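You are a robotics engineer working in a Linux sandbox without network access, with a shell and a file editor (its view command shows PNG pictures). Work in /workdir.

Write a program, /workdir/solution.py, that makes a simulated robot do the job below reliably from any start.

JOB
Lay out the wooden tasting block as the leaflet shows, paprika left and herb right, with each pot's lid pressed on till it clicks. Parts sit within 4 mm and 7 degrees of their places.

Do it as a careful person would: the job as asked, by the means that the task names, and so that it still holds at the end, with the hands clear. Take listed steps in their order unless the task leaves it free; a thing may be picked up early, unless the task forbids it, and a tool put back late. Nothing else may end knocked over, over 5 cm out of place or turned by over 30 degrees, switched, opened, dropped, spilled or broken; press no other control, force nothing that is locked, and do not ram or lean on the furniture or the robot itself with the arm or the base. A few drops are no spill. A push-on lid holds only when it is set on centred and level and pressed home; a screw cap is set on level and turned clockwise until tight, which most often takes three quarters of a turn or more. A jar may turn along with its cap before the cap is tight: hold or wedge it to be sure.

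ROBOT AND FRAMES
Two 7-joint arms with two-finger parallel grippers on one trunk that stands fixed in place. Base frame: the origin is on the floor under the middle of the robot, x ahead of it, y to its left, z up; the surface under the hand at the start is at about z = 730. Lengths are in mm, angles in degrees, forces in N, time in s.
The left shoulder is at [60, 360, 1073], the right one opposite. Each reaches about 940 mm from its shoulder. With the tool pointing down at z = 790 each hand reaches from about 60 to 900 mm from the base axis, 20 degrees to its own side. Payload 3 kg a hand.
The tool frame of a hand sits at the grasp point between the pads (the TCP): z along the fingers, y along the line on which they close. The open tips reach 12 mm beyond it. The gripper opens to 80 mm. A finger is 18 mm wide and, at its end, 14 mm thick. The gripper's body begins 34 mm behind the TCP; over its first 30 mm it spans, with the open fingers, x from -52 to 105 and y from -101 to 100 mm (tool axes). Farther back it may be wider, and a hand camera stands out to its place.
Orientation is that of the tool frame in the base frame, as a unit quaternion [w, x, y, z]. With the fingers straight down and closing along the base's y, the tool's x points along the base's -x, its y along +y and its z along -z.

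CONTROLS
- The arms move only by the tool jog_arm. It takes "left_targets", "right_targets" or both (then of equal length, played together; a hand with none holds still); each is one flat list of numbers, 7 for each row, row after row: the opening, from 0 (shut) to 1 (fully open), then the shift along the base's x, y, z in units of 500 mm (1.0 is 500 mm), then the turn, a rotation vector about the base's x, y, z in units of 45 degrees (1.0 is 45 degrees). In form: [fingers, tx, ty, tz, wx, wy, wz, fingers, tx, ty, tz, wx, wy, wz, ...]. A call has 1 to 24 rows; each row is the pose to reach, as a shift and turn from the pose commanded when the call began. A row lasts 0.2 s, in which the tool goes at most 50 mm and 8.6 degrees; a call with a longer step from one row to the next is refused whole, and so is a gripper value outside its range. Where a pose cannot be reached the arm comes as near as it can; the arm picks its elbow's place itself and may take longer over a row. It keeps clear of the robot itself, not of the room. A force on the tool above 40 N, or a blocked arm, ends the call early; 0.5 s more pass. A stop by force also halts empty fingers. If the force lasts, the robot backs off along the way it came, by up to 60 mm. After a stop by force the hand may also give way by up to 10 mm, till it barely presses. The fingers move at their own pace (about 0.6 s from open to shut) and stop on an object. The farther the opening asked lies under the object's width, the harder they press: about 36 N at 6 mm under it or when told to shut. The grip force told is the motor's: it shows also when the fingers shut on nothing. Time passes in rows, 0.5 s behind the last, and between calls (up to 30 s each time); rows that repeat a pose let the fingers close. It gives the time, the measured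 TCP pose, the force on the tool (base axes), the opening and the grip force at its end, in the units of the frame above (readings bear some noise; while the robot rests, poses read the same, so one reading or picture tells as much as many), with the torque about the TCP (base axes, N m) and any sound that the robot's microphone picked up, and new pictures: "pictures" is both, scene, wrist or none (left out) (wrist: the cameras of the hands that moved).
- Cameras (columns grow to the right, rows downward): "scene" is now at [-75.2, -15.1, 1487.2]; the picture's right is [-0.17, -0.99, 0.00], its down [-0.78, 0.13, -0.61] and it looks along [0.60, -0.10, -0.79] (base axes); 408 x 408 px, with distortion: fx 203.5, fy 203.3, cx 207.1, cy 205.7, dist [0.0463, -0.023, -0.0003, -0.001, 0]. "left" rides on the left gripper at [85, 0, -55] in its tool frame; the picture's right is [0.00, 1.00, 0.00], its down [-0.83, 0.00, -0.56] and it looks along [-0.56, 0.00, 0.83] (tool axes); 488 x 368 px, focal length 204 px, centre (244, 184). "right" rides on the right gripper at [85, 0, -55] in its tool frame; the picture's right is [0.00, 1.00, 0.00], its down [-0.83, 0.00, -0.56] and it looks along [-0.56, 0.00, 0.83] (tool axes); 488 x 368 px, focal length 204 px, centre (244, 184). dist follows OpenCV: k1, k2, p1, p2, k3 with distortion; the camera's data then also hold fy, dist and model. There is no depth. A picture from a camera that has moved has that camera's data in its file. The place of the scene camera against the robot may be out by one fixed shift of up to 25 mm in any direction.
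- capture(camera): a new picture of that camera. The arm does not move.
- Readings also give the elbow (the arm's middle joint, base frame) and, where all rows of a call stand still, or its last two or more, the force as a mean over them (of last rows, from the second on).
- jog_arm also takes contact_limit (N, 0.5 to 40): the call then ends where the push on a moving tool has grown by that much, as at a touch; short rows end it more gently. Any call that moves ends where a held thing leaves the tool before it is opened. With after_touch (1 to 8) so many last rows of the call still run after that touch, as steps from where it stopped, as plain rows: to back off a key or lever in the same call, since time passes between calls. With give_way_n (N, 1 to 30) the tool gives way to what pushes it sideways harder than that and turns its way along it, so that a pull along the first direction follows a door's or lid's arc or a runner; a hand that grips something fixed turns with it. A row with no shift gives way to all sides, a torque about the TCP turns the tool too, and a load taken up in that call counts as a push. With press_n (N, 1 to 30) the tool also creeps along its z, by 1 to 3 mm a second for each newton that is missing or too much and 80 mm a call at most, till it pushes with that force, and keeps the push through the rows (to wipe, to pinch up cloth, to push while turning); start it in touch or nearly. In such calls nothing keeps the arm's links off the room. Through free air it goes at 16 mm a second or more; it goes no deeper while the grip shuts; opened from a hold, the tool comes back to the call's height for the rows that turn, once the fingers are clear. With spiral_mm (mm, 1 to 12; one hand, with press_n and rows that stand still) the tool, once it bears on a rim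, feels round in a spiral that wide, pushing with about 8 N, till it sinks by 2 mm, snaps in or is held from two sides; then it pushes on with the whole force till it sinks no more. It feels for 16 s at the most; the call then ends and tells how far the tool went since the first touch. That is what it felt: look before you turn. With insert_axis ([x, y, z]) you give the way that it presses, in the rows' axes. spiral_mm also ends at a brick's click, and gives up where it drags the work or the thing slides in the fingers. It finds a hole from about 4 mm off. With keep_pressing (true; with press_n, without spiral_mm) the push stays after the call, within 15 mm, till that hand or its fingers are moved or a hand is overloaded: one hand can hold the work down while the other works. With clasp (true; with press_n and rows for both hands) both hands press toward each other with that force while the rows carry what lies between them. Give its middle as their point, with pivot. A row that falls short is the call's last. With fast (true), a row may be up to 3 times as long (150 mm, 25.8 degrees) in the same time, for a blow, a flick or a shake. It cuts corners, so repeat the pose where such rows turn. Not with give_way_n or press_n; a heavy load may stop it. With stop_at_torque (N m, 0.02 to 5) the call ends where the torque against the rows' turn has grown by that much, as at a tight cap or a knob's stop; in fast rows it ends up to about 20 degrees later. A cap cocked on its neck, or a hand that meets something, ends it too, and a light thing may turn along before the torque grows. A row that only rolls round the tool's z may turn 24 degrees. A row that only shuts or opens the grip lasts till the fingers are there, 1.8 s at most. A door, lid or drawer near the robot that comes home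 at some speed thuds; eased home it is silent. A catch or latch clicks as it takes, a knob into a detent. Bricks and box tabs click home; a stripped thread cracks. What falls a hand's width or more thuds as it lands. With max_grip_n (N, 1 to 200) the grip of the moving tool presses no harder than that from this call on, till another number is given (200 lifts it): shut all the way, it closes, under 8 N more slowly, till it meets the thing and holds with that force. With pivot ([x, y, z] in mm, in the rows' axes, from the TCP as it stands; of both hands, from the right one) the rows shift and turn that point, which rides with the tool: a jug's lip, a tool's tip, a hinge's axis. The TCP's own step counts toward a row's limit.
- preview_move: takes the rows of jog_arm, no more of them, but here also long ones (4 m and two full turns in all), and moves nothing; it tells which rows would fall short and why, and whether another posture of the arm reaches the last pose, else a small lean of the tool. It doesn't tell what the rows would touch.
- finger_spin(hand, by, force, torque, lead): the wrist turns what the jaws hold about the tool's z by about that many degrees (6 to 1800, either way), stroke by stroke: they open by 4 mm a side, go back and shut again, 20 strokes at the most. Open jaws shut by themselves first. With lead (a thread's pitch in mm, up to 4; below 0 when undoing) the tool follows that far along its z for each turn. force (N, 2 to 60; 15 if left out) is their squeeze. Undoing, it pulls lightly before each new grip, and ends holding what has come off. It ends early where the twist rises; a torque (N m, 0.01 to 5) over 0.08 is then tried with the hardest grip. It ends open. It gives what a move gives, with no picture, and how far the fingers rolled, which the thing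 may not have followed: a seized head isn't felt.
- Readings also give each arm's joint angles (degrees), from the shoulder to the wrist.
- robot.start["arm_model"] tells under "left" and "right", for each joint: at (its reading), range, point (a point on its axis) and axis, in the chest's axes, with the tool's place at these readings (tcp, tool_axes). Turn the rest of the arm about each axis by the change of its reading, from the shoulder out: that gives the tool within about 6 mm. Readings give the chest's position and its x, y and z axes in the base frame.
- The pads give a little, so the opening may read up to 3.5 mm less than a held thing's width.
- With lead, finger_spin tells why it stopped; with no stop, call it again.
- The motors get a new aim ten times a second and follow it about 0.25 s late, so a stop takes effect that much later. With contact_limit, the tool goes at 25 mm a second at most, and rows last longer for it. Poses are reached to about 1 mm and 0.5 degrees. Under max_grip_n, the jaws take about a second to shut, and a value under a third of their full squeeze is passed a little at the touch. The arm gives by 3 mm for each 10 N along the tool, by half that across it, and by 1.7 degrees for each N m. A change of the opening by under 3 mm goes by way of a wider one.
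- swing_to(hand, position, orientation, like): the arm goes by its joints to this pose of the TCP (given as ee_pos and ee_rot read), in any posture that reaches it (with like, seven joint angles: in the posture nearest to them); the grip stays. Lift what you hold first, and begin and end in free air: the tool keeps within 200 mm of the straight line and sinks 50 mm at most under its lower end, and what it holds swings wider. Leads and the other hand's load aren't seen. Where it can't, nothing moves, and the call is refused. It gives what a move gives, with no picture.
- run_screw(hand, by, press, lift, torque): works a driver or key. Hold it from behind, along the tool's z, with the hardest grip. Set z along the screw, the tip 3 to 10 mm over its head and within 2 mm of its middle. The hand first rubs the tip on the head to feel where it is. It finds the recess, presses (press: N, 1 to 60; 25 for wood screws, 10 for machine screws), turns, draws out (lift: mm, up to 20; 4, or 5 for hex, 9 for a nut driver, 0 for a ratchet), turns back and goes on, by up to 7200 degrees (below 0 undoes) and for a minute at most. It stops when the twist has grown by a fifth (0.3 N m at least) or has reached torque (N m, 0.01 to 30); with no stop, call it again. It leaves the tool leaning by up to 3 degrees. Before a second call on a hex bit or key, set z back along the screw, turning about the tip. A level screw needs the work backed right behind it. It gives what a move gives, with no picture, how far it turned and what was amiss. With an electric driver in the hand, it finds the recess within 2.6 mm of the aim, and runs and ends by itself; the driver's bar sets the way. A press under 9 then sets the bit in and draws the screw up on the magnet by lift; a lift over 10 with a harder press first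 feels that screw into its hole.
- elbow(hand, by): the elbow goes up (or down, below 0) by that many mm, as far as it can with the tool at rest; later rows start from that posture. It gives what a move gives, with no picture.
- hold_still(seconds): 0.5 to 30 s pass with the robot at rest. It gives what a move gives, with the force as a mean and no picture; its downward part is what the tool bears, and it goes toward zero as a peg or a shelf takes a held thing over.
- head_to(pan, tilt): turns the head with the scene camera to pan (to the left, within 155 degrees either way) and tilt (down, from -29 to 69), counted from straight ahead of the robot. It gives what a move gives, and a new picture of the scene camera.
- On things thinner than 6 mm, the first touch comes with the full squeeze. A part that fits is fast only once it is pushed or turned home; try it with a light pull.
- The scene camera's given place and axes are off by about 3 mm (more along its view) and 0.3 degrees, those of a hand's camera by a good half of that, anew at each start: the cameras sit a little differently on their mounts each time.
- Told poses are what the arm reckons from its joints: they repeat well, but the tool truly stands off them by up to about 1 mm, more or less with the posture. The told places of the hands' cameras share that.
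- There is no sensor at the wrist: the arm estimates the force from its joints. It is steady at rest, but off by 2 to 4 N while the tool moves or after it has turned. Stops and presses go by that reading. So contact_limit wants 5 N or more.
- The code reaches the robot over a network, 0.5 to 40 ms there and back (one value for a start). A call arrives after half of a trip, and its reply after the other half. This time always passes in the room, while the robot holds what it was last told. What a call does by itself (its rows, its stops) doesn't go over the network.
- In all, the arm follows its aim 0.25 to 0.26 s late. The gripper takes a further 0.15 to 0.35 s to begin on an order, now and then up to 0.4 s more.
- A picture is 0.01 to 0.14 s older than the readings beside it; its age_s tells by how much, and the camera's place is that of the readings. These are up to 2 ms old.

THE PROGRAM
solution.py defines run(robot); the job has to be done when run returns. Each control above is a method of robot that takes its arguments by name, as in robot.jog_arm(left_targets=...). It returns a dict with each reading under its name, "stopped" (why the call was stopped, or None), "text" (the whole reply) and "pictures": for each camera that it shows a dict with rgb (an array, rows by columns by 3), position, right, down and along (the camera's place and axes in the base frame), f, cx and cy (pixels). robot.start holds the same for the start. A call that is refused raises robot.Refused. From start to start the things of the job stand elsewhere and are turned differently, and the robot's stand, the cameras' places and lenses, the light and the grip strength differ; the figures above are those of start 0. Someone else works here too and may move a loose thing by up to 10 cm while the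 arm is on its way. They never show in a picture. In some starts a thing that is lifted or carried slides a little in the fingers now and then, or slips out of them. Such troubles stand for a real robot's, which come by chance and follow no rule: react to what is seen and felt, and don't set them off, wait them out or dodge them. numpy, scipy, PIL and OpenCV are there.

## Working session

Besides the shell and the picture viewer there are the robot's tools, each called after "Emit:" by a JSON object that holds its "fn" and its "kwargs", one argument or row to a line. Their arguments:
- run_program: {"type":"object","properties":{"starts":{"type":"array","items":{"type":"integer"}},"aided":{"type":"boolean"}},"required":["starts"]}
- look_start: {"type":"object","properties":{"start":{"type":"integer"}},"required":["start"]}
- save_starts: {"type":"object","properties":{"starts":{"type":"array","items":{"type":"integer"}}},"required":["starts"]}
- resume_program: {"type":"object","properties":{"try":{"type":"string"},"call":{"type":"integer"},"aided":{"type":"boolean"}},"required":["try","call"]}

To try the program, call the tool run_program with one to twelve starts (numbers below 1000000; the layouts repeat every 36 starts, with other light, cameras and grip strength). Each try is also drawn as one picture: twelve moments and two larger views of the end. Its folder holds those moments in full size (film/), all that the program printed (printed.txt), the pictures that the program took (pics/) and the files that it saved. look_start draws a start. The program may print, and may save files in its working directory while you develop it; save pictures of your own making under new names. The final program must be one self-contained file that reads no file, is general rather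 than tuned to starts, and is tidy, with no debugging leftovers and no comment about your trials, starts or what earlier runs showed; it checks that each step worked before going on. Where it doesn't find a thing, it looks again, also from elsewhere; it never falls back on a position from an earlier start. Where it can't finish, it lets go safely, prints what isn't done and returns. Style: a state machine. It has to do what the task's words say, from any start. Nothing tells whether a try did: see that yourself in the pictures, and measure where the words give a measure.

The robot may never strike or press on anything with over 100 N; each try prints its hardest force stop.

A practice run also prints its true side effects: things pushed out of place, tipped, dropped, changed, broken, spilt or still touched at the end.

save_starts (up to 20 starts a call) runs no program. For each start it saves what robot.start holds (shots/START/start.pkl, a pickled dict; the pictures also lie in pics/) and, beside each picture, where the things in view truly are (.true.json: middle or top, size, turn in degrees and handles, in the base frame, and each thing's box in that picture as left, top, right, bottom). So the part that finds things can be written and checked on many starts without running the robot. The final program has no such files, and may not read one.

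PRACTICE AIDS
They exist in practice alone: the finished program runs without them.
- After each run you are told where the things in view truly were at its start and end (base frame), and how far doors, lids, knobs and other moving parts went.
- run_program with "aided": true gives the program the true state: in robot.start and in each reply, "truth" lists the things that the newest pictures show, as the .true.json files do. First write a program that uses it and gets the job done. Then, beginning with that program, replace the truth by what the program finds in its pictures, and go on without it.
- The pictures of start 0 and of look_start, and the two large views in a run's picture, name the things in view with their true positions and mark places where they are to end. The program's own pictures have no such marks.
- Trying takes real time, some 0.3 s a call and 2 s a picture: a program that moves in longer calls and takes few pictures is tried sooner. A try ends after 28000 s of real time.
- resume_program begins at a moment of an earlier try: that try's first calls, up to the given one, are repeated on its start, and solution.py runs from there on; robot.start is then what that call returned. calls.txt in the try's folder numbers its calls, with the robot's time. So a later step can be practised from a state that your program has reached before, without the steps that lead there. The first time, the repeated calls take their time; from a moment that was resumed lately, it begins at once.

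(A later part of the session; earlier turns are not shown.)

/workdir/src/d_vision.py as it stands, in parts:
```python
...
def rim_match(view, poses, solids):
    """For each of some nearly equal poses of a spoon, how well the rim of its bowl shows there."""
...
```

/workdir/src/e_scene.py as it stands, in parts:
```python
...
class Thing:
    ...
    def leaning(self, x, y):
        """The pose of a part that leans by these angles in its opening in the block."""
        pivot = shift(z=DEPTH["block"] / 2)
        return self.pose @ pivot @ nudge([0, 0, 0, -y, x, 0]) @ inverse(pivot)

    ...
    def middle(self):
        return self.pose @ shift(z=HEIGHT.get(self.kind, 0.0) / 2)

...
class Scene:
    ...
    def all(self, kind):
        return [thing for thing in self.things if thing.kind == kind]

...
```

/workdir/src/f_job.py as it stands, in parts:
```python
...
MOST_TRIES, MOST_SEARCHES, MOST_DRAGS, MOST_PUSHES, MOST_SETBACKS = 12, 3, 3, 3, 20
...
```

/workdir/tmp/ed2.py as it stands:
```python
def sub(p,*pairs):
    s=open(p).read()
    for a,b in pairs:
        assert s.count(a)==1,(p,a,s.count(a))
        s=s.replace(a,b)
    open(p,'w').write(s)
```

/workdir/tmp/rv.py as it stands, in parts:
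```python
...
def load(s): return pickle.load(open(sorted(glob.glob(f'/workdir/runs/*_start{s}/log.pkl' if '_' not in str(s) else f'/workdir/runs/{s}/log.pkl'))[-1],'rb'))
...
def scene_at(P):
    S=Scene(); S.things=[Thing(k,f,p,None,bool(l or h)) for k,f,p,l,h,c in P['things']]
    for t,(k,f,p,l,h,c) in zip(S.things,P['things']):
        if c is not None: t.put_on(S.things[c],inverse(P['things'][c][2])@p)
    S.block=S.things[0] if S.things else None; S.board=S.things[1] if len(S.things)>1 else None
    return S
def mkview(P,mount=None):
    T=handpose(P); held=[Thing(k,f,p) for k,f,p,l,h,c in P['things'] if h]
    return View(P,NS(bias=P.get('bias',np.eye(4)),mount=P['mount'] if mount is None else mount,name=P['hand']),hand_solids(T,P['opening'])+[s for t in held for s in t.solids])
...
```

```bash
cd /workdir; cat src/f_job.py
```

```text
from c_plan import *


# ---------------------------------------------------------------------------------------------- the job

class State(Enum):
    WAKE = auto()
    SURVEY = auto()
    CALIBRATE = auto()
    TAKE_STOCK = auto()
    CHOOSE = auto()
    SEEK = auto()
    DRAG = auto()
    APPROACH = auto()
    GRASP = auto()
    CHECK_BOWL = auto()
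    CARRY = auto()
    INSERT = auto()
    PRESS_LID = auto()
    DIVERT = auto()
    OFFER = auto()
    TAKE_OVER = auto()
    WITHDRAW = auto()
    RELEASE = auto()
    PUSH_HOME = auto()
    SET_DOWN = auto()
    INSPECT = auto()
    SIGHT = auto()
    STRAIGHTEN = auto()
    CENTRE = auto()
    RECOVER = auto()
    FINISH = auto()
    DONE = auto()


# Rounds of views over the whole table: the hand, and its place and yaw.
SURVEYS = [[("left", (620, 140, 1000), 0), ("right", (620, -130, 1000), 0), ("right", (620, -380, 1000), 0)],
           [("left", (580, 230, 980), -25), ("left", (620, 0, 980), 0), ("right", (620, -250, 980), 0),
            ("right", (580, -470, 980), 25)],
           [("left", (520, 150, 1040), 10), ("left", (660, 60, 960), -30), ("right", (660, -260, 960), 30),
            ("right", (520, -350, 1040), -10)]]
# Offsets at which a part is tried over its opening, one after the other.
OFFSETS = [(0, 0), (3.5, 3.5), (0, 0), (0, 1.6), (0, -1.6), (1.4, 0), (-1.4, 0),
           (0, 3.2), (0, -3.2), (2.8, 0), (-2.8, 0)]
MOST_TRIES, MOST_SEARCHES, MOST_DRAGS, MOST_PUSHES, MOST_SETBACKS = 12, 3, 3, 3, 20


class Job:
    """The state machine. Each state is a method that takes one step, checks it and gives the next state."""

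    def __init__(self, robot):
        self.body = Body(robot)
        self.arms = list(self.body.arms.values())
        self.scene = Scene()
        self.views, self.places, self.seats, self.leaning = [], [], [], []
        self.transfer = self.partner = self.stuck = None
        self.visits, self.searches, self.drags, self.pushes, self.tries = (Counter() for _ in range(5))

    def run(self):
        state = State.WAKE
        while state is not State.DONE:
            self.visits[state] += 1
            try:
                state = getattr(self, state.name.lower())()
            except Setback as setback:
                print(f"{state.name}: {setback}")
                state = State.RECOVER if self.visits[State.RECOVER] < MOST_SETBACKS + 5 else State.DONE
        self.report()

    # ------------------------------------------------------------------------------------------ looking

    def use(self, arm):
        """Only one arm is over the table at a time."""
        for other in self.arms:
            if other is not arm and not other.parked:
                other.travel(other.parking)

    def look(self, arm):
        picture = self.body.call("capture", camera=arm.name)["pictures"][arm.name]
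        low, high, fingers = gripper_boxes(arm.opening)
        solids = [(arm.pose, a - 1, b + 1) for a, b in zip(low[:fingers + 1], high[:fingers + 1])]
        return View(picture, arm, solids + (self.held.solids if self.held else []))

    def look_from(self, stations):
        views = []
        for arm, pose in stations:
            self.use(arm)
            arm.travel(pose)
            views.append(self.look(arm))
        return views

    def look_around(self, thing, arm=None):
        """Three views of a thing, from the hand that holds a part, or else from the nearer one."""
        target = thing.middle
        nearer = max(self.arms, key=lambda arm: arm.kinematics.spare_reach(tool_pose(target[:3, 3])) - 60 * arm.parked)
        arm = self.held.carrier if self.held else arm or nearer
        return self.look_from([(arm, pose) for pose in arm.vantages(target)])

    def look_over_table(self, round_number):
        stations = [(self.body.arms[name], tool_pose(position, yaw, -15))
                    for name, position, yaw in SURVEYS[round_number % len(SURVEYS)]]
        return self.look_from([(arm, pose) for arm, pose in stations if not self.held or arm is self.held.carrier])

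    # ------------------------------------------------------------------------------------------ what is where

    @property
    def held(self):
        return next((thing for thing in self.scene.things if thing.held), None)

    def occupant(self, place):
        return next((part for part in self.scene.others() if part.kind == place.kind
                     and part.carrier is place.carrier and distance(part.pose, place.pose) < 4), None)

    def is_done(self, place):
        part = self.occupant(place)
        return part is not None and (part.kind != "lid" or part.clicked)

    def spare_parts(self, place):
        placed = [self.occupant(other) for other in self.places if self.is_done(other)]
        return [part for part in self.scene.others(*placed) if place.takes(part) and self.tries[part] < MOST_TRIES]

    def vacancies(self, part):
        """The empty places that take a part: those of the leaflet, and the holders' seats."""
        return [place for place in self.places + self.seats if place.takes(part) and not self.occupant(place)]

    def missing(self):
        return [thing for thing in self.scene.things if thing.lost and self.searches[thing] < MOST_SEARCHES]

    def jammed(self):
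        return [part for part in map(self.occupant, self.places)
                if part and part.jammed and self.pushes[part] < MOST_PUSHES]

    # ------------------------------------------------------------------------------------------ getting ready

    def wake(self):
        for arm in self.arms:
            arm.set_opening(80.0)
            arm.unfold()
            arm.travel(arm.parking)
        return State.SURVEY

    def survey(self):
        if self.visits[State.SURVEY] > 2 * len(SURVEYS):
            return State.FINISH
        self.views = self.look_over_table(self.visits[State.SURVEY] - 1)
        return State.CALIBRATE if self.scene.find_block(self.views) else State.SURVEY

    def calibrate(self):
        """Find how each hand's camera sits on its mount, from the block's edges seen from three sides.
        The left arm is then made to agree with the right one on where the block is."""
        block = self.scene.block
        for arm in reversed(self.arms):
            views = self.look_around(block, arm)
            found = fit(block.looks, block.pose, views, (), ON_LEVEL + MOUNT_PLAY, reaches=(6, 4, 3, 1.5, 1.5))
            if found.support < 0.6:
                return State.SURVEY
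            if arm.name == "right":
                block.set_pose(found.pose)
            bias = shift(*(block.pose - found.pose)[:3, 3])
            arm.correct(bias, found.mount)
            self.views = [view.remounted(found.mount, bias) if view.arm is arm else view for view in self.views]
        return State.TAKE_STOCK

    def take_stock(self):
        if not self.scene.take_stock(self.views):
            return State.SURVEY
        self.places = leaflet_places(self.scene)
        self.seats = [Place(part.kind, None, part.carrier, part.local) for part in self.scene.things if part.carrier]
        return State.CHOOSE

    # ------------------------------------------------------------------------------------------ one part

    def choose(self):
        """Plan for the leaflet's first place that is still open, with a part that is astray if there is one."""
        if self.missing():
            return State.SEEK
        if self.jammed():
            return State.PUSH_HOME
        for place in self.places:
            ready = place.carrier.carrier is not None if place.kind == "lid" else True
            if ready and not (self.is_done(place) or place.carrier.lost or self.tries[place] >= MOST_TRIES):
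                parts = self.spare_parts(place)
                plans = [transfer for part in parts if (transfer := plan(self.scene, self.arms, part, place)).arm]
                if plans:
                    self.transfer = min(plans, key=lambda transfer: (not transfer.part.astray, transfer.cost))
                    self.tries[self.transfer.part] += 2
                    return State.APPROACH
                if parts and self.drags[parts[0]] < MOST_DRAGS:
                    self.stuck = parts[0]
                    return State.DRAG
        return State.INSPECT

    def hover(self, arm, pose, height, opening=4.0):
        """Bring an empty hand to a height over a pose."""
        self.use(arm)
        arm.set_opening(opening)
        arm.travel(arm.above(pose))
        arm.go(shift(z=height) @ pose, 12)

    def draw_along(self, arm, start, way):
        """Press the fingertips lightly on something, and draw it along some way."""
        self.hover(arm, start, 8)
        arm.touch(start, 6, step=1.0)
        arm.line(shift(*way) @ arm.aim, 1.5, press_n=5)
        arm.go(shift(z=8) @ arm.aim, 2.5)

    def drag(self):
        """A part that cannot be taken is looked at again; a fallen one or a lid is first drawn into the open."""
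        part = self.stuck
        hemmed_in = part.astray or part.kind == "lid" and part.carrier is None and self.drags[part]
        stroke = plan_drag(self.scene, self.arms, part) if hemmed_in else None
        self.drags[part] += 1
        part.lost = True
        if stroke:
            arm, start, way = stroke
            self.draw_along(arm, start, way)
            part.set_pose(shift(*way) @ part.pose)
        return State.SEEK

    def seek(self):
        """Look for a lost thing near where it was, then all over the table, then from close by where it seems to be.
        Near views outweigh far ones, so the second search of the table does without them."""
        thing = self.missing()[0]
        vacancies = self.vacancies(thing)
        earlier = self.views[:3] if self.searches[thing] and thing.kind in THIN + ROUND else []
        self.views = self.look_around(thing)
        if not self.scene.find_again(thing, self.views, vacancies, area_around(thing.pose, 170)):
            far = self.look_over_table(self.searches[thing])
            self.views = earlier + self.views + far
            self.scene.find_again(thing, far if self.searches[thing] == 1 else self.views, vacancies, TABLE_AREA)
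        if thing.astray or thing.lost:
            self.scene.find_again(thing, self.look_around(thing), vacancies, area_around(thing.middle, 70))
        again = thing.lost or self.visits[State.SEEK] > MOST_SETBACKS
        self.searches[thing] = self.searches[thing] + 1 if again else 0
        return State.SEEK if self.missing() else State.DIVERT if self.held else State.CHOOSE

    def watch(self, arm, goal, height, things):
        """Come down to a height over a goal, measuring some things on the way; tells whether they kept still."""
        poses, views = [thing.pose for thing in things], []
        arm.travel(arm.above(goal()))
        for lower in (False, True):
            if lower:
                arm.go(shift(z=height) @ goal(), 15)
            views.append(self.look(arm))
            for thing, pose in zip(things, poses):
                thing.lost = not self.scene.measure(thing, views)
                turned = thing.kind not in ROUND and angle_between(thing.pose, pose) > 3
                if thing.lost or turned or distance(thing.pose, pose) > 6:
                    return False
        return True

    def approach(self):
        arm, part = self.transfer.arm, self.transfer.part
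        self.use(arm)
        arm.set_opening(self.transfer.grasp.open_to_take)
        anchors = [] if part.astray else [part.carrier if part.kind in THIN else part]
        return State.GRASP if self.watch(arm, lambda: lifted(self.transfer.take, 30), 15, anchors) else State.CHOOSE

    def close_on(self, transfer):
        """Feel the way to a part and close the fingers on it, gently where they meet its edges."""
        arm, part, grasp = transfer.arm, transfer.part, transfer.grasp
        arm.line(transfer.take, 4 if grasp.plain else 2, contact_limit=8)
        if distance(arm.pose, transfer.take) > grasp.slack:
            raise Setback(f"the fingers did not get round the {part}")
        arm.ease_off()
        if not grasp.plain:
            transfer.grasp = replace(grasp, pose=inverse(part.pose) @ arm.pose)
        arm.set_opening(0.0, max_grip_n=15 if grasp.width > GRASP_WIDTH[part.kind] else 200)
        if not transfer.holding:
            raise Setback(f"the fingers did not close on the {part}")
        part.put_on(arm, inverse(transfer.grasp.pose))

    def grasp(self):
        """A cracker that was missed in its slot may lean there, so its top is then sought to either side in turn."""
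        arm, part, take = self.transfer.arm, self.transfer.part, self.transfer.take
        aside = (0, 5.5, -5.5)[len(part.misses) % 3] if part.kind == "cracker" and not part.astray else 0
        part.lost = True
        arm.go(lifted(take, 30) @ shift(y=aside), 8)
        if aside:
            arm.line(lifted(take, 5) @ shift(y=aside), 4, contact_limit=8)
        self.close_on(self.transfer)
        part.lost = False
        arm.go(lifted(arm.aim, 25), 8)
        arm.rise(arm.TRAVEL_Z)
        if self.transfer.may_face_back:
            return State.CHECK_BOWL
        return State.CARRY if self.transfer.grasp.plain else State.OFFER

    def check_hold(self):
        if not self.transfer.holding:
            raise Setback(f"the {self.transfer.part} slipped out")

    def rethink(self, change, plain=False):
        """A part that has tumbled may lie in the hand turned otherwise than it seemed: take it to be so."""
        part, grasp = self.transfer.part, self.transfer.grasp
        if part.tumbled:
            self.transfer.grasp = replace(grasp, pose=change @ grasp.pose, plain=plain)
            part.put_on(self.transfer.arm, inverse(self.transfer.grasp.pose))

    def check_bowl(self):
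        """Tell which way the spoon in the hand faces, from its bowl's outline before three backgrounds."""
        arm, spoon, match = self.transfer.arm, self.transfer.part, 0.0
        for pose in arm.vantages(self.scene.block.pose):
            arm.travel(pose)
            view = self.look(arm)
            match += bowl_match(view, spoon.pose) - bowl_match(view, spoon.pose @ turn("z", 180))
        if match < 0:
            self.rethink(turn("z", 180), plain=True)
        return State.DIVERT

    def carry(self):
        arm, place = self.transfer.arm, self.transfer.place
        targets = {"pot": [self.scene.block], "board": []}.get(place.carrier.kind, [place.carrier])
        steady = self.watch(arm, lambda: self.transfer.put, place.depth + 24, targets)
        self.check_hold()
        if not steady:
            return State.SEEK if self.missing() else State.DIVERT
        return State.PRESS_LID if place.carrier.kind == "pot" else State.INSERT

    def insert(self):
        """Lower the part till it bears. It may have slid down in the fingers, so where it bears early, it is
        tried a little to the side as well: it is in when it goes much deeper than it does on the rim.
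        A thin part that has tumbled, or still bears early, counts as jammed till its top has been felt."""
        arm, part, place = self.transfer.arm, self.transfer.part, self.transfer.place
        lift, rim = place.depth + 24, 0.0
        for number, offset in enumerate(OFFSETS):
            put = place.pose @ shift(*offset) @ inverse(place.pose) @ self.transfer.put
            arm.go(shift(z=lift) @ put, 6)
            left = arm.touch(put, 8, beyond=1.5 if place.depth else 6.0)
            if left < max(9, rim - 11) or not place.depth:
                part.jammed = part.kind in THIN and (part.tumbled or left > 2)
                return State.RELEASE
            rim = max(rim, left)
            lift = rim + 5 + (place.depth if number == 0 else 0)
            arm.go(shift(z=lift) @ put, 5)
        self.transfer.failures += 1
        if place.kind == "spoon":
            self.rethink(overturned("spoon"))
        raise Setback(f"the {part} did not go in")

    def press_lid(self):
        """Set the lid on, let it find the rim if it sits high, and press harder and harder till it clicks."""
        arm, put, place, clicks = self.transfer.arm, self.transfer.put, self.transfer.place, self.body.clicks
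        arm.go(shift(z=place.depth + 14) @ put, 6)
        left = arm.touch(put, 8)
        if left < -4.5 and self.body.clicks == clicks:
            place.carrier.lost = True
            raise Setback(f"the {place.carrier} is not there")
        if left > 3 and self.body.clicks == clicks:
            arm.jog([arm.aim] * 2, press_n=18, spiral_mm=4, insert_axis=[0, 0, -1])
        for force in (16, 22, 30):
            if self.body.clicks == clicks:
                arm.touch(arm.pose, force, step=1.0)
        if self.body.clicks == clicks:
            self.transfer.failures += 1
            self.rethink(overturned("lid"))
            raise Setback(f"the {self.transfer.part} did not click")
        self.transfer.part.clicked = True
        return State.RELEASE

    def destinations(self):
        """Where the part in hand may go: to its place, else to a holder's seat."""
        places = [self.transfer.place] + [seat for seat in self.vacancies(self.held) if seat in self.seats]
        return [place for place in places if self.tries[place] < MOST_TRIES and not place.carrier.lost]

    def divert(self):
        """Plan anew with a part in the hand. One that will not go in, held like this, needs a new grasp."""
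        self.check_hold()
        self.tries[self.transfer.place] += 1 + self.transfer.failures
        if self.transfer.failures > 1:
            return State.SET_DOWN
        if not self.transfer.grasp.plain:
            return State.OFFER
        transfer = plan_onward([self.transfer], self.destinations(), self.scene.obstacles())
        if transfer is None:
            return State.OFFER if self.held.kind in THIN else State.SET_DOWN
        self.transfer = transfer
        return State.CARRY

    def offer(self):
        """A part that cannot be put in as it is held is held up for the other hand."""
        arm = self.transfer.arm
        other = next(other for other in self.arms if other is not arm)
        taking = plan_takeover(self.transfer, other, self.destinations(), self.scene.obstacles())
        if taking is None or self.tries[self.transfer.place] >= MOST_TRIES:
            return State.SET_DOWN
        arm.travel(meeting_pose(self.transfer, taking) @ self.transfer.grasp.pose)
        self.check_hold()
        other.set_opening(taking.grasp.open_to_take)
        other.travel(taking.take @ shift(z=-90))
        self.partner = taking
        return State.TAKE_OVER

    def take_over(self):
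        self.partner.arm.go(self.partner.take @ shift(z=-35), 10)
        try:
            self.close_on(self.partner)
        except Setback:
            if self.partner.part.kind == "spoon":
                self.rethink(turn("z", 90))
            raise
        self.transfer, self.partner = self.partner, self.transfer
        return State.WITHDRAW

    def withdraw(self):
        """Of the two hands that met, the one that is not to keep the part opens and leaves."""
        leaving, self.partner = self.partner, None
        leaving.arm.set_opening(leaving.grasp.open_to_take, max_grip_n=200)
        leaving.arm.go(leaving.arm.aim @ shift(z=-90), 10)
        self.use(self.transfer.arm)
        return State.CHECK_BOWL if self.transfer.may_face_back else State.DIVERT

    def release(self):
        arm, part, place = self.transfer.arm, self.transfer.part, self.transfer.place
        arm.set_opening(self.transfer.grasp.open_to_leave)
        part.put_on(*((place.carrier, place.local) if place.depth else (None, place.pose)))
        arm.go(shift(z=45) @ arm.aim, 10)
        views = [self.look(arm)]
        if place.depth:
            self.scene.measure(place.carrier.carrier or place.carrier, views)
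        part.lost = not self.scene.confirm(part, views)
        arm.rise(arm.TRAVEL_Z)
        return State.CHOOSE

    def push_home(self):
        """Press on the top of a part that may stand askew in its opening, harder and harder till it is down."""
        part = self.jammed()[0]
        self.pushes[part] += 1
        arm, (top,) = easiest(self.arms, [part.pose], (0, 0, HEIGHT[part.kind] + 12),
                              [yaw + 90 for yaw in FACE_YAWS[part.kind]])
        self.hover(arm, top, 20)
        part.jammed = all(arm.touch(top, force, step=1.0, beyond=1.5) > 1.5 for force in (6, 10, 15))
        arm.go(shift(z=10) @ arm.aim, 2.5)
        return State.CHOOSE

    def set_down(self):
        """Lay a part that cannot be put in on a free spot, to be found there and picked up anew."""
        arm, part, grasp = self.transfer.arm, self.transfer.part, self.transfer.grasp
        hanging = replace(self.transfer, grasp=grasp if grasp.plain else replace(grasp, pose=tool_pose((0, 0, 13))))
        rest = plan_onward([hanging], resting_places(self.scene, [arm], part), self.scene.obstacles())
        if rest is None:
            return State.FINISH
        arm.travel(arm.above(rest.put))
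        arm.go(shift(z=75) @ rest.put, 10)
        arm.touch(rest.put, 8, step=4)
        arm.set_opening(grasp.open_to_take, max_grip_n=200)
        part.let_go()
        arm.go(shift(z=45) @ arm.aim, 10)
        return State.CHOOSE

    # ------------------------------------------------------------------------------------------ ending

    def recover(self):
        """After a setback: take the hand out of the way, and carry on from what it holds."""
        if not self.places:
            return State.WAKE if self.visits[State.RECOVER] < 4 else State.FINISH
        if self.partner:
            return State.WITHDRAW
        if self.held and not self.transfer.holding:
            self.held.let_go()
        elif self.transfer and not self.held:
            self.transfer.part.misses.append(self.transfer.take)
        for arm in self.arms:
            if not self.held and arm.asked_opening == 0:
                arm.set_opening(self.transfer.grasp.open_to_take, max_grip_n=200)
            if arm.aim[2, 3] < arm.TRAVEL_Z - 30:
                arm.go(lifted(arm.aim, 30), 10)
            arm.rise(arm.TRAVEL_Z, 10)
        if self.visits[State.RECOVER] > MOST_SETBACKS:
            return State.FINISH
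        return State.DIVERT if self.held else State.CHOOSE

    def inspect(self):
        """Look the block over from three sides; whatever is not in its place is sought and put there."""
        if self.visits[State.INSPECT] > 3 + self.visits[State.SIGHT]:
            return State.FINISH
        block = self.scene.block
        self.views = views = self.look_around(block)
        block.lost = not self.scene.measure(block, views)
        parts = [part for part in map(self.occupant, self.places) if part and not block.lost]
        for part in parts:
            covered = any(other.carrier is part for other in parts)
            part.lost = not (covered or self.scene.confirm(part, views))
        return State.CHOOSE if self.missing() else State.SIGHT

    def sight(self):
        """A jolt may have tipped a cracker or spoon against the side of its opening: look along the slots for them."""
        block, self.leaning = self.scene.block, []
        seated = [part for part in self.scene.others() if part.carrier is block]
        for flavour in FLAVOURS:
            crackers = [part for part in seated if (part.kind, part.flavour) == ("cracker", flavour)]
            arm, poses = easiest(self.arms, [part.pose for part in crackers], (0, 0, 165), (90, -90))
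            views = self.look_from([(arm, pose) for pose in poses])
            if views and self.scene.measure(block, views):
                self.views = self.views + views
                self.leaning += [(part, self.scene.cracker_lean(part, views)) for part in crackers]
        self.leaning += [(part, self.scene.spoon_lean(part, self.views)) for part in seated if part.kind == "spoon"]
        self.leaning = [(part, lean) for part, lean in self.leaning if np.linalg.norm(lean) > 4]
        return self.next_righting() if self.leaning and self.visits[State.SIGHT] < 6 else State.FINISH

    def next_righting(self):
        if not self.leaning:
            return State.INSPECT
        return State.CENTRE if self.leaning[0][0].kind == "spoon" else State.STRAIGHTEN

    def straighten(self):
        """Draw a leaning cracker upright by its top."""
        cracker, lean = self.leaning.pop(0)
        sway = HEIGHT["cracker"] * np.tan(np.radians(lean))
        arm, (top,) = easiest(self.arms, [cracker.pose], (0.8 * sway, 0, HEIGHT["cracker"] + 12), (0, 180))
        self.draw_along(arm, top, -sway * cracker.pose[:3, 0])
        return self.next_righting()

    def centre(self):
        """Bring the fingers up to both sides of a leaning spoon's bowl, so that it comes to stand upright."""
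        spoon, (x, y) = self.leaning.pop(0)
        yaws, gap = ((90, 270), 23.0) if abs(x) > abs(y) else ((0, 180), 9.0)
        arm, (pose,) = easiest(self.arms, [spoon.pose], (0, 0, 69), yaws)
        self.hover(arm, pose, 32, gap + 24)
        arm.go(pose, 4, contact_limit=8)
        for opening in (gap + 6, gap, gap + 24):
            arm.set_opening(opening)
        return self.next_righting()

    def finish(self):
        """Set down what is still in a hand, and take both hands away."""
        part = self.held
        if part:
            arm = part.carrier
            for _ in range(4):
                if arm.line(shift(z=-65) @ arm.aim, 4, contact_limit=8)["stopped"]:
                    break
            arm.set_opening(self.transfer.grasp.open_to_leave)
            part.let_go()
        for arm in self.arms:
            if not arm.parked:
                arm.travel(arm.parking)
        return State.DONE

    def report(self):
        undone = Counter(f"{place.flavour} {place.kind}" for place in self.places if not self.is_done(place))
        undone.update(f"{part} set upright" for part, _ in self.leaning)
        undone.update(f"{part} pushed home" for part in map(self.occupant, self.places) if part and part.jammed)
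        if not self.places:
            unseen = ", ".join(str(thing) for thing in self.scene.things if thing.lost) or "a complete set"
            print(f"Not done: nothing was laid out, since this was not found: {unseen}.")
        elif undone:
            print("Not done:", ", ".join(f"{count} x {name}" for name, count in undone.items()))
        else:
            print("Done: every part is in its place, and both lids clicked.")


def run(robot):
    Job(robot).run()
```

```bash
cd /workdir; cat src/e_scene.py; cat tmp/k13.py
```

```text
from b_motion import *
from d_vision import *


# ---------------------------------------------------------------------------------------------- the scene

def patch(width, length, z, spacing):
    xs, ys = (np.linspace(-side / 2, side / 2, int(side / spacing) + 1) for side in (width, length))
    return np.stack(np.meshgrid(xs, ys, z), -1).reshape(-1, 3)


# Points at which a thing has its own tint, which is its flavour where no other is named.
SKIN = {"board": patch(680, 280, 0, 30), "block": patch(245, 135, 0, 15), "holder": patch(160, 65, 0, 10),
        "pot": patch(24, 24, HEIGHT["pot"], 4), "lid": np.vstack([cylinder_points(r, 10, 10) for r in (8, 15, 22)]),
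        "cracker": np.vstack([patch(0, 48, 66, 2), *(patch(0, 52, z, 52) for z in range(36, 64, 4))]),
        "sign": POINTS["sign"][::2], "spoon": POINTS["spoon"][::2]}
TINT = {"board": "white", "block": "wood", "holder": "dark", "spoon": "wood"}
TABLE_AREA = (380.0, -650.0), (1000.0, 400.0)
MAY_LEAN = (6.0, 6.0, 6.0, 15.0, 15.0, 3.0)


@dataclass(eq=False)
class Thing:
    """A thing, with its pose in the frame of what carries it: another thing, a hand, or nothing.
    Misses are the tool's poses at which taking it failed."""
    kind: str
    flavour: str | None
    local: np.ndarray
    carrier: object = None
    lost: bool = False
    clicked: bool = False
    tumbled: bool = False
    jammed: bool = False
    misses: list = field(default_factory=list)

    def __str__(self):
        return f"{self.flavour or ''} {self.kind}".strip()

    @property
    def pose(self):
        return self.local if self.carrier is None else self.carrier.pose @ self.local

    def set_pose(self, pose):
        self.local = pose if self.carrier is None else inverse(self.carrier.pose) @ pose

    def put_on(self, carrier, local):
        self.carrier, self.local = carrier, local

    def let_go(self):
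        self.put_on(None, self.pose)
        self.lost = self.tumbled = True

    def leaning(self, x, y):
        """The pose of a part that leans by these angles in its opening in the block."""
        pivot = shift(z=DEPTH["block"] / 2)
        return self.pose @ pivot @ nudge([0, 0, 0, -y, x, 0]) @ inverse(pivot)

    @property
    def held(self):
        return isinstance(self.carrier, Arm)

    @property
    def astray(self):
        """Whether this is a thin part that is neither seated nor held, or a round one that has toppled."""
        return self.carrier is None and (self.kind in THIN or lean_of(self.pose) > 30)

    @property
    def middle(self):
        return self.pose @ shift(z=HEIGHT.get(self.kind, 0.0) / 2)

    @property
    def tint(self):
        return TINT.get(self.kind, self.flavour)

    @property
    def looks(self):
        return LOOKS[self.kind, self.flavour]

    @property
    def solids(self):
        margin = 2.5 * (self.kind in THIN + ROUND)
        return [(self.pose, np.array(low) - margin, np.array(high) + margin) for low, high in BOXES[self.kind]]


def solids_of(things):
    return [solid for thing in things for solid in thing.solids]


def area_around(pose, reach):
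    return pose[:2, 3] - reach, pose[:2, 3] + reach


def spun_level(pose):
    """A pose, spun about its z axis by the least that makes its x axis level."""
    return pose @ turn("z", wrap(2 * np.degrees(np.arctan2(-pose[2, 0], pose[2, 1]))) / 2)


def likeliest(thing, pose):
    """Of the poses in which a part looks the same, the likeliest one. The top of a cracker or lid is its higher
    end or, where it lies flat, the end that is farther from where its foot was. A spoon lies on its bowl's flat."""
    if thing.kind in ("cracker", "lid"):
        ends, flat = (pose, pose @ overturned(thing.kind)), abs(pose[2, 2]) <= 0.45
        pose = min(ends, key=lambda end: np.linalg.norm((end - thing.pose)[:2, 3]) if flat else lean_of(end))
    if thing.kind in ROUND or thing.kind == "spoon" and lean_of(pose) > 50:
        return spun_level(pose)
    return min(pose, pose @ turn("z", 180), key=lambda front: angle_between(thing.pose, front))


class Scene:
    """What is known of the things on the table."""

    def __init__(self):
        self.things = []
        self.board = self.block = None

    def all(self, kind):
        return [thing for thing in self.things if thing.kind == kind]

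    def others(self, *left_out):
        return [thing for thing in self.things if not (thing.lost or thing.held or thing in left_out)]

    def solids(self, thing):
        """What may hide a thing."""
        below = [thing.carrier] if thing.kind == "lid" else []
        return solids_of(self.others(thing, *below))

    def obstacles(self, *left_out):
        return np.vstack([apply(thing.pose, POINTS[thing.kind]) for thing in self.others(*left_out)])

    @property
    def board_solid(self):
        return self.board.pose, *slab_box((*BOARD_SIZE, BOARD_Z - TABLE_Z))

    def ground(self, points, *left_out):
        """The height of the highest thing at each point, as seen from above."""
        heights = np.full(points.shape[:-1], TABLE_Z)
        for pose, low, high in [self.board_solid, *solids_of(self.others(*left_out))]:
            if lean_of(pose) < 20:
                x, y = np.moveaxis((points[..., :2] - pose[:2, 3]) @ pose[:2, :2], -1, 0)
                over = (low[0] < x) & (x < high[0]) & (low[1] < y) & (y < high[1])
                heights = np.maximum(heights, over * (pose[2, 3] + high[2]))
        return heights

    def inside_board(self, pose):
        """How far a place lies inside the board's edge."""
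        return (np.array(BOARD_SIZE) / 2 - np.abs(apply(inverse(self.board.pose), pose[:3, 3])[:2])).min()

    def share(self, thing, views, tint=None, reach=2.5):
        """The share of a thing that has its tint within reach, of all that is in sight and not before its like."""
        tint = tint or thing.tint
        if tint is None:
            return max(self.share(thing, views, flavour) for flavour in FLAVOURS)
        points, matches = apply(thing.pose, SKIN[thing.kind]), []
        alike = solids_of(other for other in self.others(thing)
                          if thing.kind in THIN and other.tint == tint and other.kind in THIN + ROUND)
        for view in views:
            seen = view.sees(points, self.solids(thing)) & view.sees(points + 90 * unit(points - view.eye), alike)
            matches += list(view.tint_gaps(points[seen], tint) < reach)
        return np.mean(matches) if len(matches) >= 10 else 0.0

    def try_at(self, thing, pose, views):
        """Fit a thing near a pose and leave it there; gives the fit, and the share of it that has the right tint."""
        thing.set_pose(pose)
        solids = self.solids(thing)
        best = fit(thing.looks, pose, views, solids, MAY_LEAN if lean_of(pose) > 5 else ON_LEVEL)
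        if thing.kind == "lid" and thing.carrier is None and best.support < 0.8:
            leaning = fit(thing.looks, best.pose, views, solids, MAY_LEAN, reaches=(8, 6, 4, 3, 2, 1.5, 1.5))
            best = leaning if leaning.support > best.support + 0.15 and leaning.pose[2, 3] > TABLE_Z - 3 else best
        thing.set_pose(best.pose)
        return best, self.share(thing, views) * (best.count >= 15)

    def measure(self, thing, views):
        """Refine the pose of a thing that should be about where it was; tells whether it is."""
        before = thing.pose
        least, least_last, most_doubt = (0.4, 0.4, 2.5) if thing.kind in ROUND else (0.45, 0.2, 1.0)
        for recent in (views, views[-1:])[:len(views)]:
            found, share = self.try_at(thing, before, recent)
            if share > 0.35 and found.support > least and found.last_support > least_last and found.doubt < most_doubt:
                return True
        thing.set_pose(before)
        return False

    def gapes(self, part, views):
        """Whether the opening in which a part should stand is dark and empty."""
        height = DEPTH[part.carrier.kind] + 0.5
        rings = [apply(part.pose, cylinder_points(radius, height, height)) for radius in (1.5, 8)]
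        shades = [np.divide(*(np.median(view.sample(view.project(ring)[None])) + 1 for ring in rings))
                  for view in views if view.sees(rings[0], self.solids(part)).all()]
        return bool(shades) and np.median(shades) < 0.18

    def confirm(self, thing, views):
        """Whether a thing is where it is thought to be. A thin part may lean a little in its opening.
        On the block, a spoon's tint alone does not tell."""
        if thing.kind == "spoon" and thing.carrier is self.block and self.gapes(thing, views):
            return False
        if thing.kind in THIN or thing.clicked:
            return self.share(thing, views, reach=4.5) > 0.35
        return self.measure(thing, views)

    def spoon_lean(self, spoon, views):
        """How far a spoon leans in its hole, along x and y: the angles at which its bowl shows most clearly."""
        angles = np.array([pair for pair in product(range(-7, 8), repeat=2) if np.hypot(*pair) < 7.5])
        poses, solids = [spoon.leaning(*pair) for pair in angles], self.solids(spoon)
        clearness = sum(rim_match(view, poses, solids) for view in views)
        return angles[np.argmax(clearness * (1 - 0.025 * np.hypot(*angles.T)))]

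    def cracker_lean(self, cracker, views):
        """How far a cracker leans in its slot: the angle at which the edges of its top show most clearly."""
        angles = np.arange(-7.5, 8, 0.5)
        poses = [cracker.leaning(angle, 0) for angle in angles]
        steps = [Sighting(cracker.looks, pose, views, (), 1).steps.max(1) for pose in poses]
        clearness = [np.log(step.clip(0.7, 8) / 0.7).sum() / max(len(step), 1) for step in steps]
        return angles[np.argmax(gaussian_filter1d(clearness, 1) - 0.01 * np.abs(angles))]

    def stances(self, thing, pose):
        """The poses that a thing may have where it shows from above."""
        if thing.kind in ROUND:
            inside = self.inside_board(pose)
            return [pose] * int(inside > -30) + [shift(z=TABLE_Z - BOARD_Z) @ pose] * int(-130 < inside < -15)
        if thing.kind == "board":
            return [pose if pose[0, 1] > 0 else pose @ turn("z", 180)]
        return [pose, pose @ turn("z", 180)]

    def find(self, thing, views, area):
        """Look for a thing, with what it carries, anywhere in an area; tells whether it was found."""
        before, rated = thing.local, []
        load = [part for part in self.others() if part.carrier is thing]
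        foot = {"block": BOARD_Z + BLOCK_SIZE[2], "holder": BOARD_Z + HOLDER_SIZE[2]}.get(thing.kind, BOARD_Z)
        taken = [other.pose for other in self.others(thing)
                 if other.kind in (thing.kind, *ROUND) and other.carrier is None]
        for pose in search(thing.looks, views, foot, area, 2 if thing.kind in ("board", "block") else 8):
            if all(distance(pose, other) > 35 for other in taken):
                for stance in self.stances(thing, pose):
                    found, share = self.try_at(thing, stance, views)
                    agreement = found.support * share
                    if load and agreement > 0.2:
                        agreement *= np.sqrt(np.mean([self.share(part, views) for part in load]))
                    rated.append((agreement, thing.local))
        agreement, local = max(rated, key=lambda item: item[0], default=(0, None))
        thing.lost = agreement < {"board": 0.2, "lid": 0.55, "pot": 0.3}.get(thing.kind, 0.4)
        thing.local = before if thing.lost else local
        return not thing.lost

    def settle(self, thing, views):
        """Fit a round part level on the ground or, failing that, as it seems to lie; gives the fit's support."""
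        pose = thing.pose
        x, y, _ = apply(pose, UP * HEIGHT[thing.kind])
        level = shift(x, y, self.ground(cylinder_points(15, 0, 0) + [x, y, 0], thing).max())
        support = self.try_at(thing, level, views)[0].support if thing.carrier is None and lean_of(pose) < 25 else 0.0
        return support if support > 0.7 else self.try_at(thing, pose, views)[0].support

    def find_again(self, thing, views, places, area):
        """Look for a lost thing in an area; a part may be seated at one of some places, or lie anyhow.
        It is left at the best guess, and a round one is checked by its edges."""
        if thing.kind not in THIN + ROUND:
            return self.find(thing, views, area)
        table = shift(z=TABLE_Z), *slab_box((4000, 4000, 10))
        leaflet = self.board.pose @ LEAFLET[0], *LEAFLET[1:]
        solids = [table, leaflet, self.board_solid, *self.solids(thing)]
        alike = [leaflet, *solids_of(other for other in self.others(thing) if other.tint == thing.tint)]
        alike += [table] * (thing.tint == "wood")
        silhouettes = Silhouettes(thing.kind, thing.tint, views, solids, alike, lambda spots: self.ground(spots, thing))
        pose, quality = silhouettes.search(area, [place.pose for place in places])
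        thing.put_on(None, likeliest(thing, pose))
        upright = lean_of(thing.pose) < 12
        seat = next((place for place in places if upright and distance(place.pose, thing.pose) < 5), None)
        if seat:
            thing.put_on(seat.carrier, seat.local)
        if thing.kind in ROUND:
            thing.lost = quality * self.settle(thing, views) < 0.2
        else:
            thing.lost = not (self.confirm(thing, views) if seat else quality > 0.35)
        return not thing.lost

    def add(self, kind, flavour, views):
        """Look for one more thing of the set; a holder comes full, and its parts' tints tell their flavours."""
        thing = Thing(kind, flavour, np.eye(4))
        parts = [Thing(part, None, shift(x, y, -DEPTH[kind]), thing)
                 for part, openings in HOLDER_OPENINGS.items() for x, y, *_ in openings if kind == "holder"]
        self.things += [thing, *parts]
        self.find(thing, views, TABLE_AREA)
        for part in parts:
            if part.kind != "spoon" and not thing.lost:
                part.flavour = max(FLAVOURS, key=lambda tint: self.share(part, views, tint))
            part.lost = thing.lost or self.share(part, views) < 0.25
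        return thing

    def find_block(self, views):
        self.things = []
        self.block = self.add("block", None, views)
        return not self.block.lost

    def take_stock(self, views):
        """Look for everything else; tells whether the set is complete."""
        self.things = [self.block]
        self.board = self.add("board", None, views)
        for kind, flavours in (("holder", (None, None)), ("lid", FLAVOURS), ("pot", FLAVOURS)):
            for flavour in flavours:
                self.add(kind, flavour, views)
        found = Counter((thing.kind, thing.flavour) for thing in self.others())
        return not self.board.lost and all(
            found[kind, flavour] == (3 if kind == "cracker" else 1)
            for kind, flavour in STEPS if kind != "spoon") and found["spoon", None] == 2
import sys; sys.path[:0]=['/workdir/tmp']
from rv import *
D=pickle.load(open('/workdir/tmp/insp.pkl','rb')); res=[]
for name,ins,sig in D:
    if not sig: continue
    S=scene_at(sig[-1]); V=[mkview(P) for P in ins+sig]
    for t in S.all('spoon'):
        tr=[x for P in ins+sig for x in P['truth'] if 'spoon' in x['name'] and np.linalg.norm(x['centre']-t.middle[:3,3])<9]
        if t.carrier is S.block and tr: res.append((tr[0]['tilt'],S.spoon_lean(t,V).tolist(),name))
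print(len(res),[r for r in res if r[0] or np.hypot(*r[1])>2.5])
```

```bash
cd /workdir; cat tmp/ed2.py; cd tmp; cat > k14.py <<'EOF'
import sys; sys.path[:0]=['/workdir/tmp']
from rv import *
D=pickle.load(open('/workdir/tmp/insp.pkl','rb')); res=[]
for name,ins,sig in D:
    if not sig: continue
    S=scene_at(sig[-1]); V=[mkview(P) for P in ins+sig]
    for t in S.all('spoon'):
        tr=[x for P in ins+sig for x in P['truth'] if 'spoon' in x['name'] and np.linalg.norm(x['centre']-t.middle[:3,3])<9]
        if t.carrier is S.block and tr:
            angles = np.array([pair for pair in product(range(-7, 8), repeat=2) if np.hypot(*pair) < 7.5])
            poses, solids = [t.leaning(*pair) for pair in angles], S.solids(t)
            c = sum(rim_match(view, poses, solids) for view in V)
            res.append((tr[0]['tilt'],[angles[np.argmax(c*(1-k*np.hypot(*angles.T)))].tolist() for k in (0.025,0.015,0.008)],name))
print(len(res))
for k in range(3):
    print(k, sorted(round(float(np.hypot(*r[1][k])),1) for r in res if not r[0]), [(r[0],r[1][k]) for r in res if r[0]])
EOF
time python3 k14.py; ls /workdir; ls /workdir/runs 2>/dev/null | tail
```

```text
def sub(p,*pairs):
    s=open(p).read()
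    for a,b in pairs:
        assert s.count(a)==1,(p,a,s.count(a))
        s=s.replace(a,b)
    open(p,'w').write(s)
52
0 [0.0, 0.0, 0.0, 0.0, 0.0, 0.0, 0.0, 0.0, 0.0, 0.0, 0.0, 0.0, 0.0, 0.0, 0.0, 0.0, 0.0, 0.0, 0.0, 0.0, 1.0, 1.0, 1.0, 1.0, 1.0, 1.0, 1.0, 1.0, 1.0, 1.0, 1.0, 1.0, 1.0, 1.0, 1.0, 1.0, 1.0, 1.0, 1.4, 1.4, 1.4, 1.4, 1.4, 1.4, 1.4, 4.0] [(6, [-6, 1]), (5, [-4, 2]), (6, [6, -1]), (6, [1, 6]), (7, [3, 6]), (6, [1, 6])]
1 [0.0, 0.0, 0.0, 0.0, 0.0, 0.0, 0.0, 0.0, 0.0, 0.0, 0.0, 0.0, 0.0, 0.0, 0.0, 0.0, 0.0, 0.0, 0.0, 1.0, 1.0, 1.0, 1.0, 1.0, 1.0, 1.0, 1.0, 1.0, 1.0, 1.0, 1.0, 1.0, 1.0, 1.0, 1.0, 1.0, 1.0, 1.4, 1.4, 1.4, 1.4, 1.4, 1.4, 1.4, 3.2, 4.0] [(6, [-6, 1]), (5, [-4, 2]), (6, [6, -1]), (6, [1, 6]), (7, [3, 6]), (6, [1, 6])]
2 [0.0, 0.0, 0.0, 0.0, 0.0, 0.0, 0.0, 0.0, 0.0, 0.0, 0.0, 0.0, 0.0, 0.0, 0.0, 0.0, 1.0, 1.0, 1.0, 1.0, 1.0, 1.0, 1.0, 1.0, 1.0, 1.0, 1.0, 1.0, 1.0, 1.0, 1.0, 1.0, 1.0, 1.0, 1.0, 1.0, 1.0, 1.4, 1.4, 1.4, 1.4, 1.4, 1.4, 1.4, 3.2, 4.0] [(6, [-6, 1]), (5, [-4, 2]), (6, [6, -1]), (6, [1, 6]), (7, [3, 6]), (6, [1, 6])]
pics
runs
shots
solution.py
src
start0
tmp
044_start312
044_start315
044_start316
045_start303
045_start305
045_start316
046_start287
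046_start303
046_start312
046_start316
real	0m7.731s
user	0m7.466s
sys	0m0.284s
```

```bash
cd /workdir; PYTHONPATH=tmp python3 - <<'EOF'
from ed2 import sub
sub('src/f_job.py',
 ("MOST_TRIES, MOST_SEARCHES, MOST_DRAGS, MOST_PUSHES, MOST_SETBACKS = 12, 3, 3, 3, 20\n",
  "MOST_TRIES, MOST_SEARCHES, MOST_DRAGS, MOST_PUSHES, MOST_SETBACKS = 12, 3, 3, 3, 20\nMOST_LEAN = {\"cracker\": 4.0, \"spoon\": 2.5}\n"),
 ("if np.linalg.norm(lean) > 4]", "if np.linalg.norm(lean) > MOST_LEAN[part.kind]]"))
EOF
sh tmp/mk.sh; awk 'length>120{print FILENAME": "FNR}' solution.py; python3 -m pyflakes solution.py 2>&1 | head; grep -n -i -E "truth|debug|pickle|open\(|TODO|start [0-9]|trial|notes" solution.py; cp solution.py tmp/final_v3.py; cp -r src tmp/src_v8; head -40 solution.py
```

```text
2150 solution.py
python3.13: No module named pyflakes
"""Lay out the cracker tasting block as its leaflet shows.

Lengths are in mm and angles in degrees. A pose is a 4 x 4 matrix. A part's frame has its origin in the
middle of its foot; the frame of the block or of a holder has it in the middle of the top face, with x to
the right and y to the back as the leaflet draws them.
"""
from collections import Counter
from copy import copy
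from dataclasses import dataclass, field, replace
from enum import Enum, auto
from itertools import product

import cv2
import numpy as np
from scipy.ndimage import gaussian_filter1d, maximum_filter, maximum_filter1d
from scipy.spatial.transform import Rotation

HANDS = ("left", "right")
FLAVOURS = ("paprika", "herb")
UP = np.array([0, 0, 1.0])

# ---------------------------------------------------------------------------------------------- the set

TABLE_Z, BOARD_Z = 730.0, 740.0
BOARD_SIZE = (720.0, 320.0)
BLOCK_SIZE = (260.0, 150.0, 24.0)
HOLDER_SIZE = (170.0, 75.0, 20.0)
THIN, ROUND = ("cracker", "sign", "spoon"), ("pot", "lid")

# Openings in the block's herb half (the paprika half mirrors it) and in a holder: x, y, width, length.
BLOCK_OPENINGS = {"cracker": [(22, 35, 4.6, 56.6), (48, 35, 4.6, 56.6), (74, 35, 4.6, 56.6)],
                  "sign": [(108, 35, 15.2, 5.2)], "pot": [(45, -38, 45.7, 45.7)], "spoon": [(104, -38, 9.2, 9.2)]}
HOLDER_OPENINGS = {"cracker": [(-67, 0, 4.6, 56.6), (-39, 0, 4.6, 56.6), (-11, 0, 4.6, 56.6)],
                   "sign": [(34, 18, 15.2, 5.2)], "spoon": [(67, -18, 9.2, 9.2)]}
# How deep a part goes into the block or a holder, and a lid on to its pot.
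DEPTH = {"block": 18.0, "holder": 16.0, "pot": 7.0}

# The leaflet's steps after the first, which is the block itself.
STEPS = [("cracker", "paprika"), ("cracker", "herb"), ("sign", "paprika"), ("sign", "herb"), ("pot", "paprika"),
         ("pot", "herb"), ("lid", "paprika"), ("lid", "herb"), ("spoon", "paprika"), ("spoon", "herb")]
```

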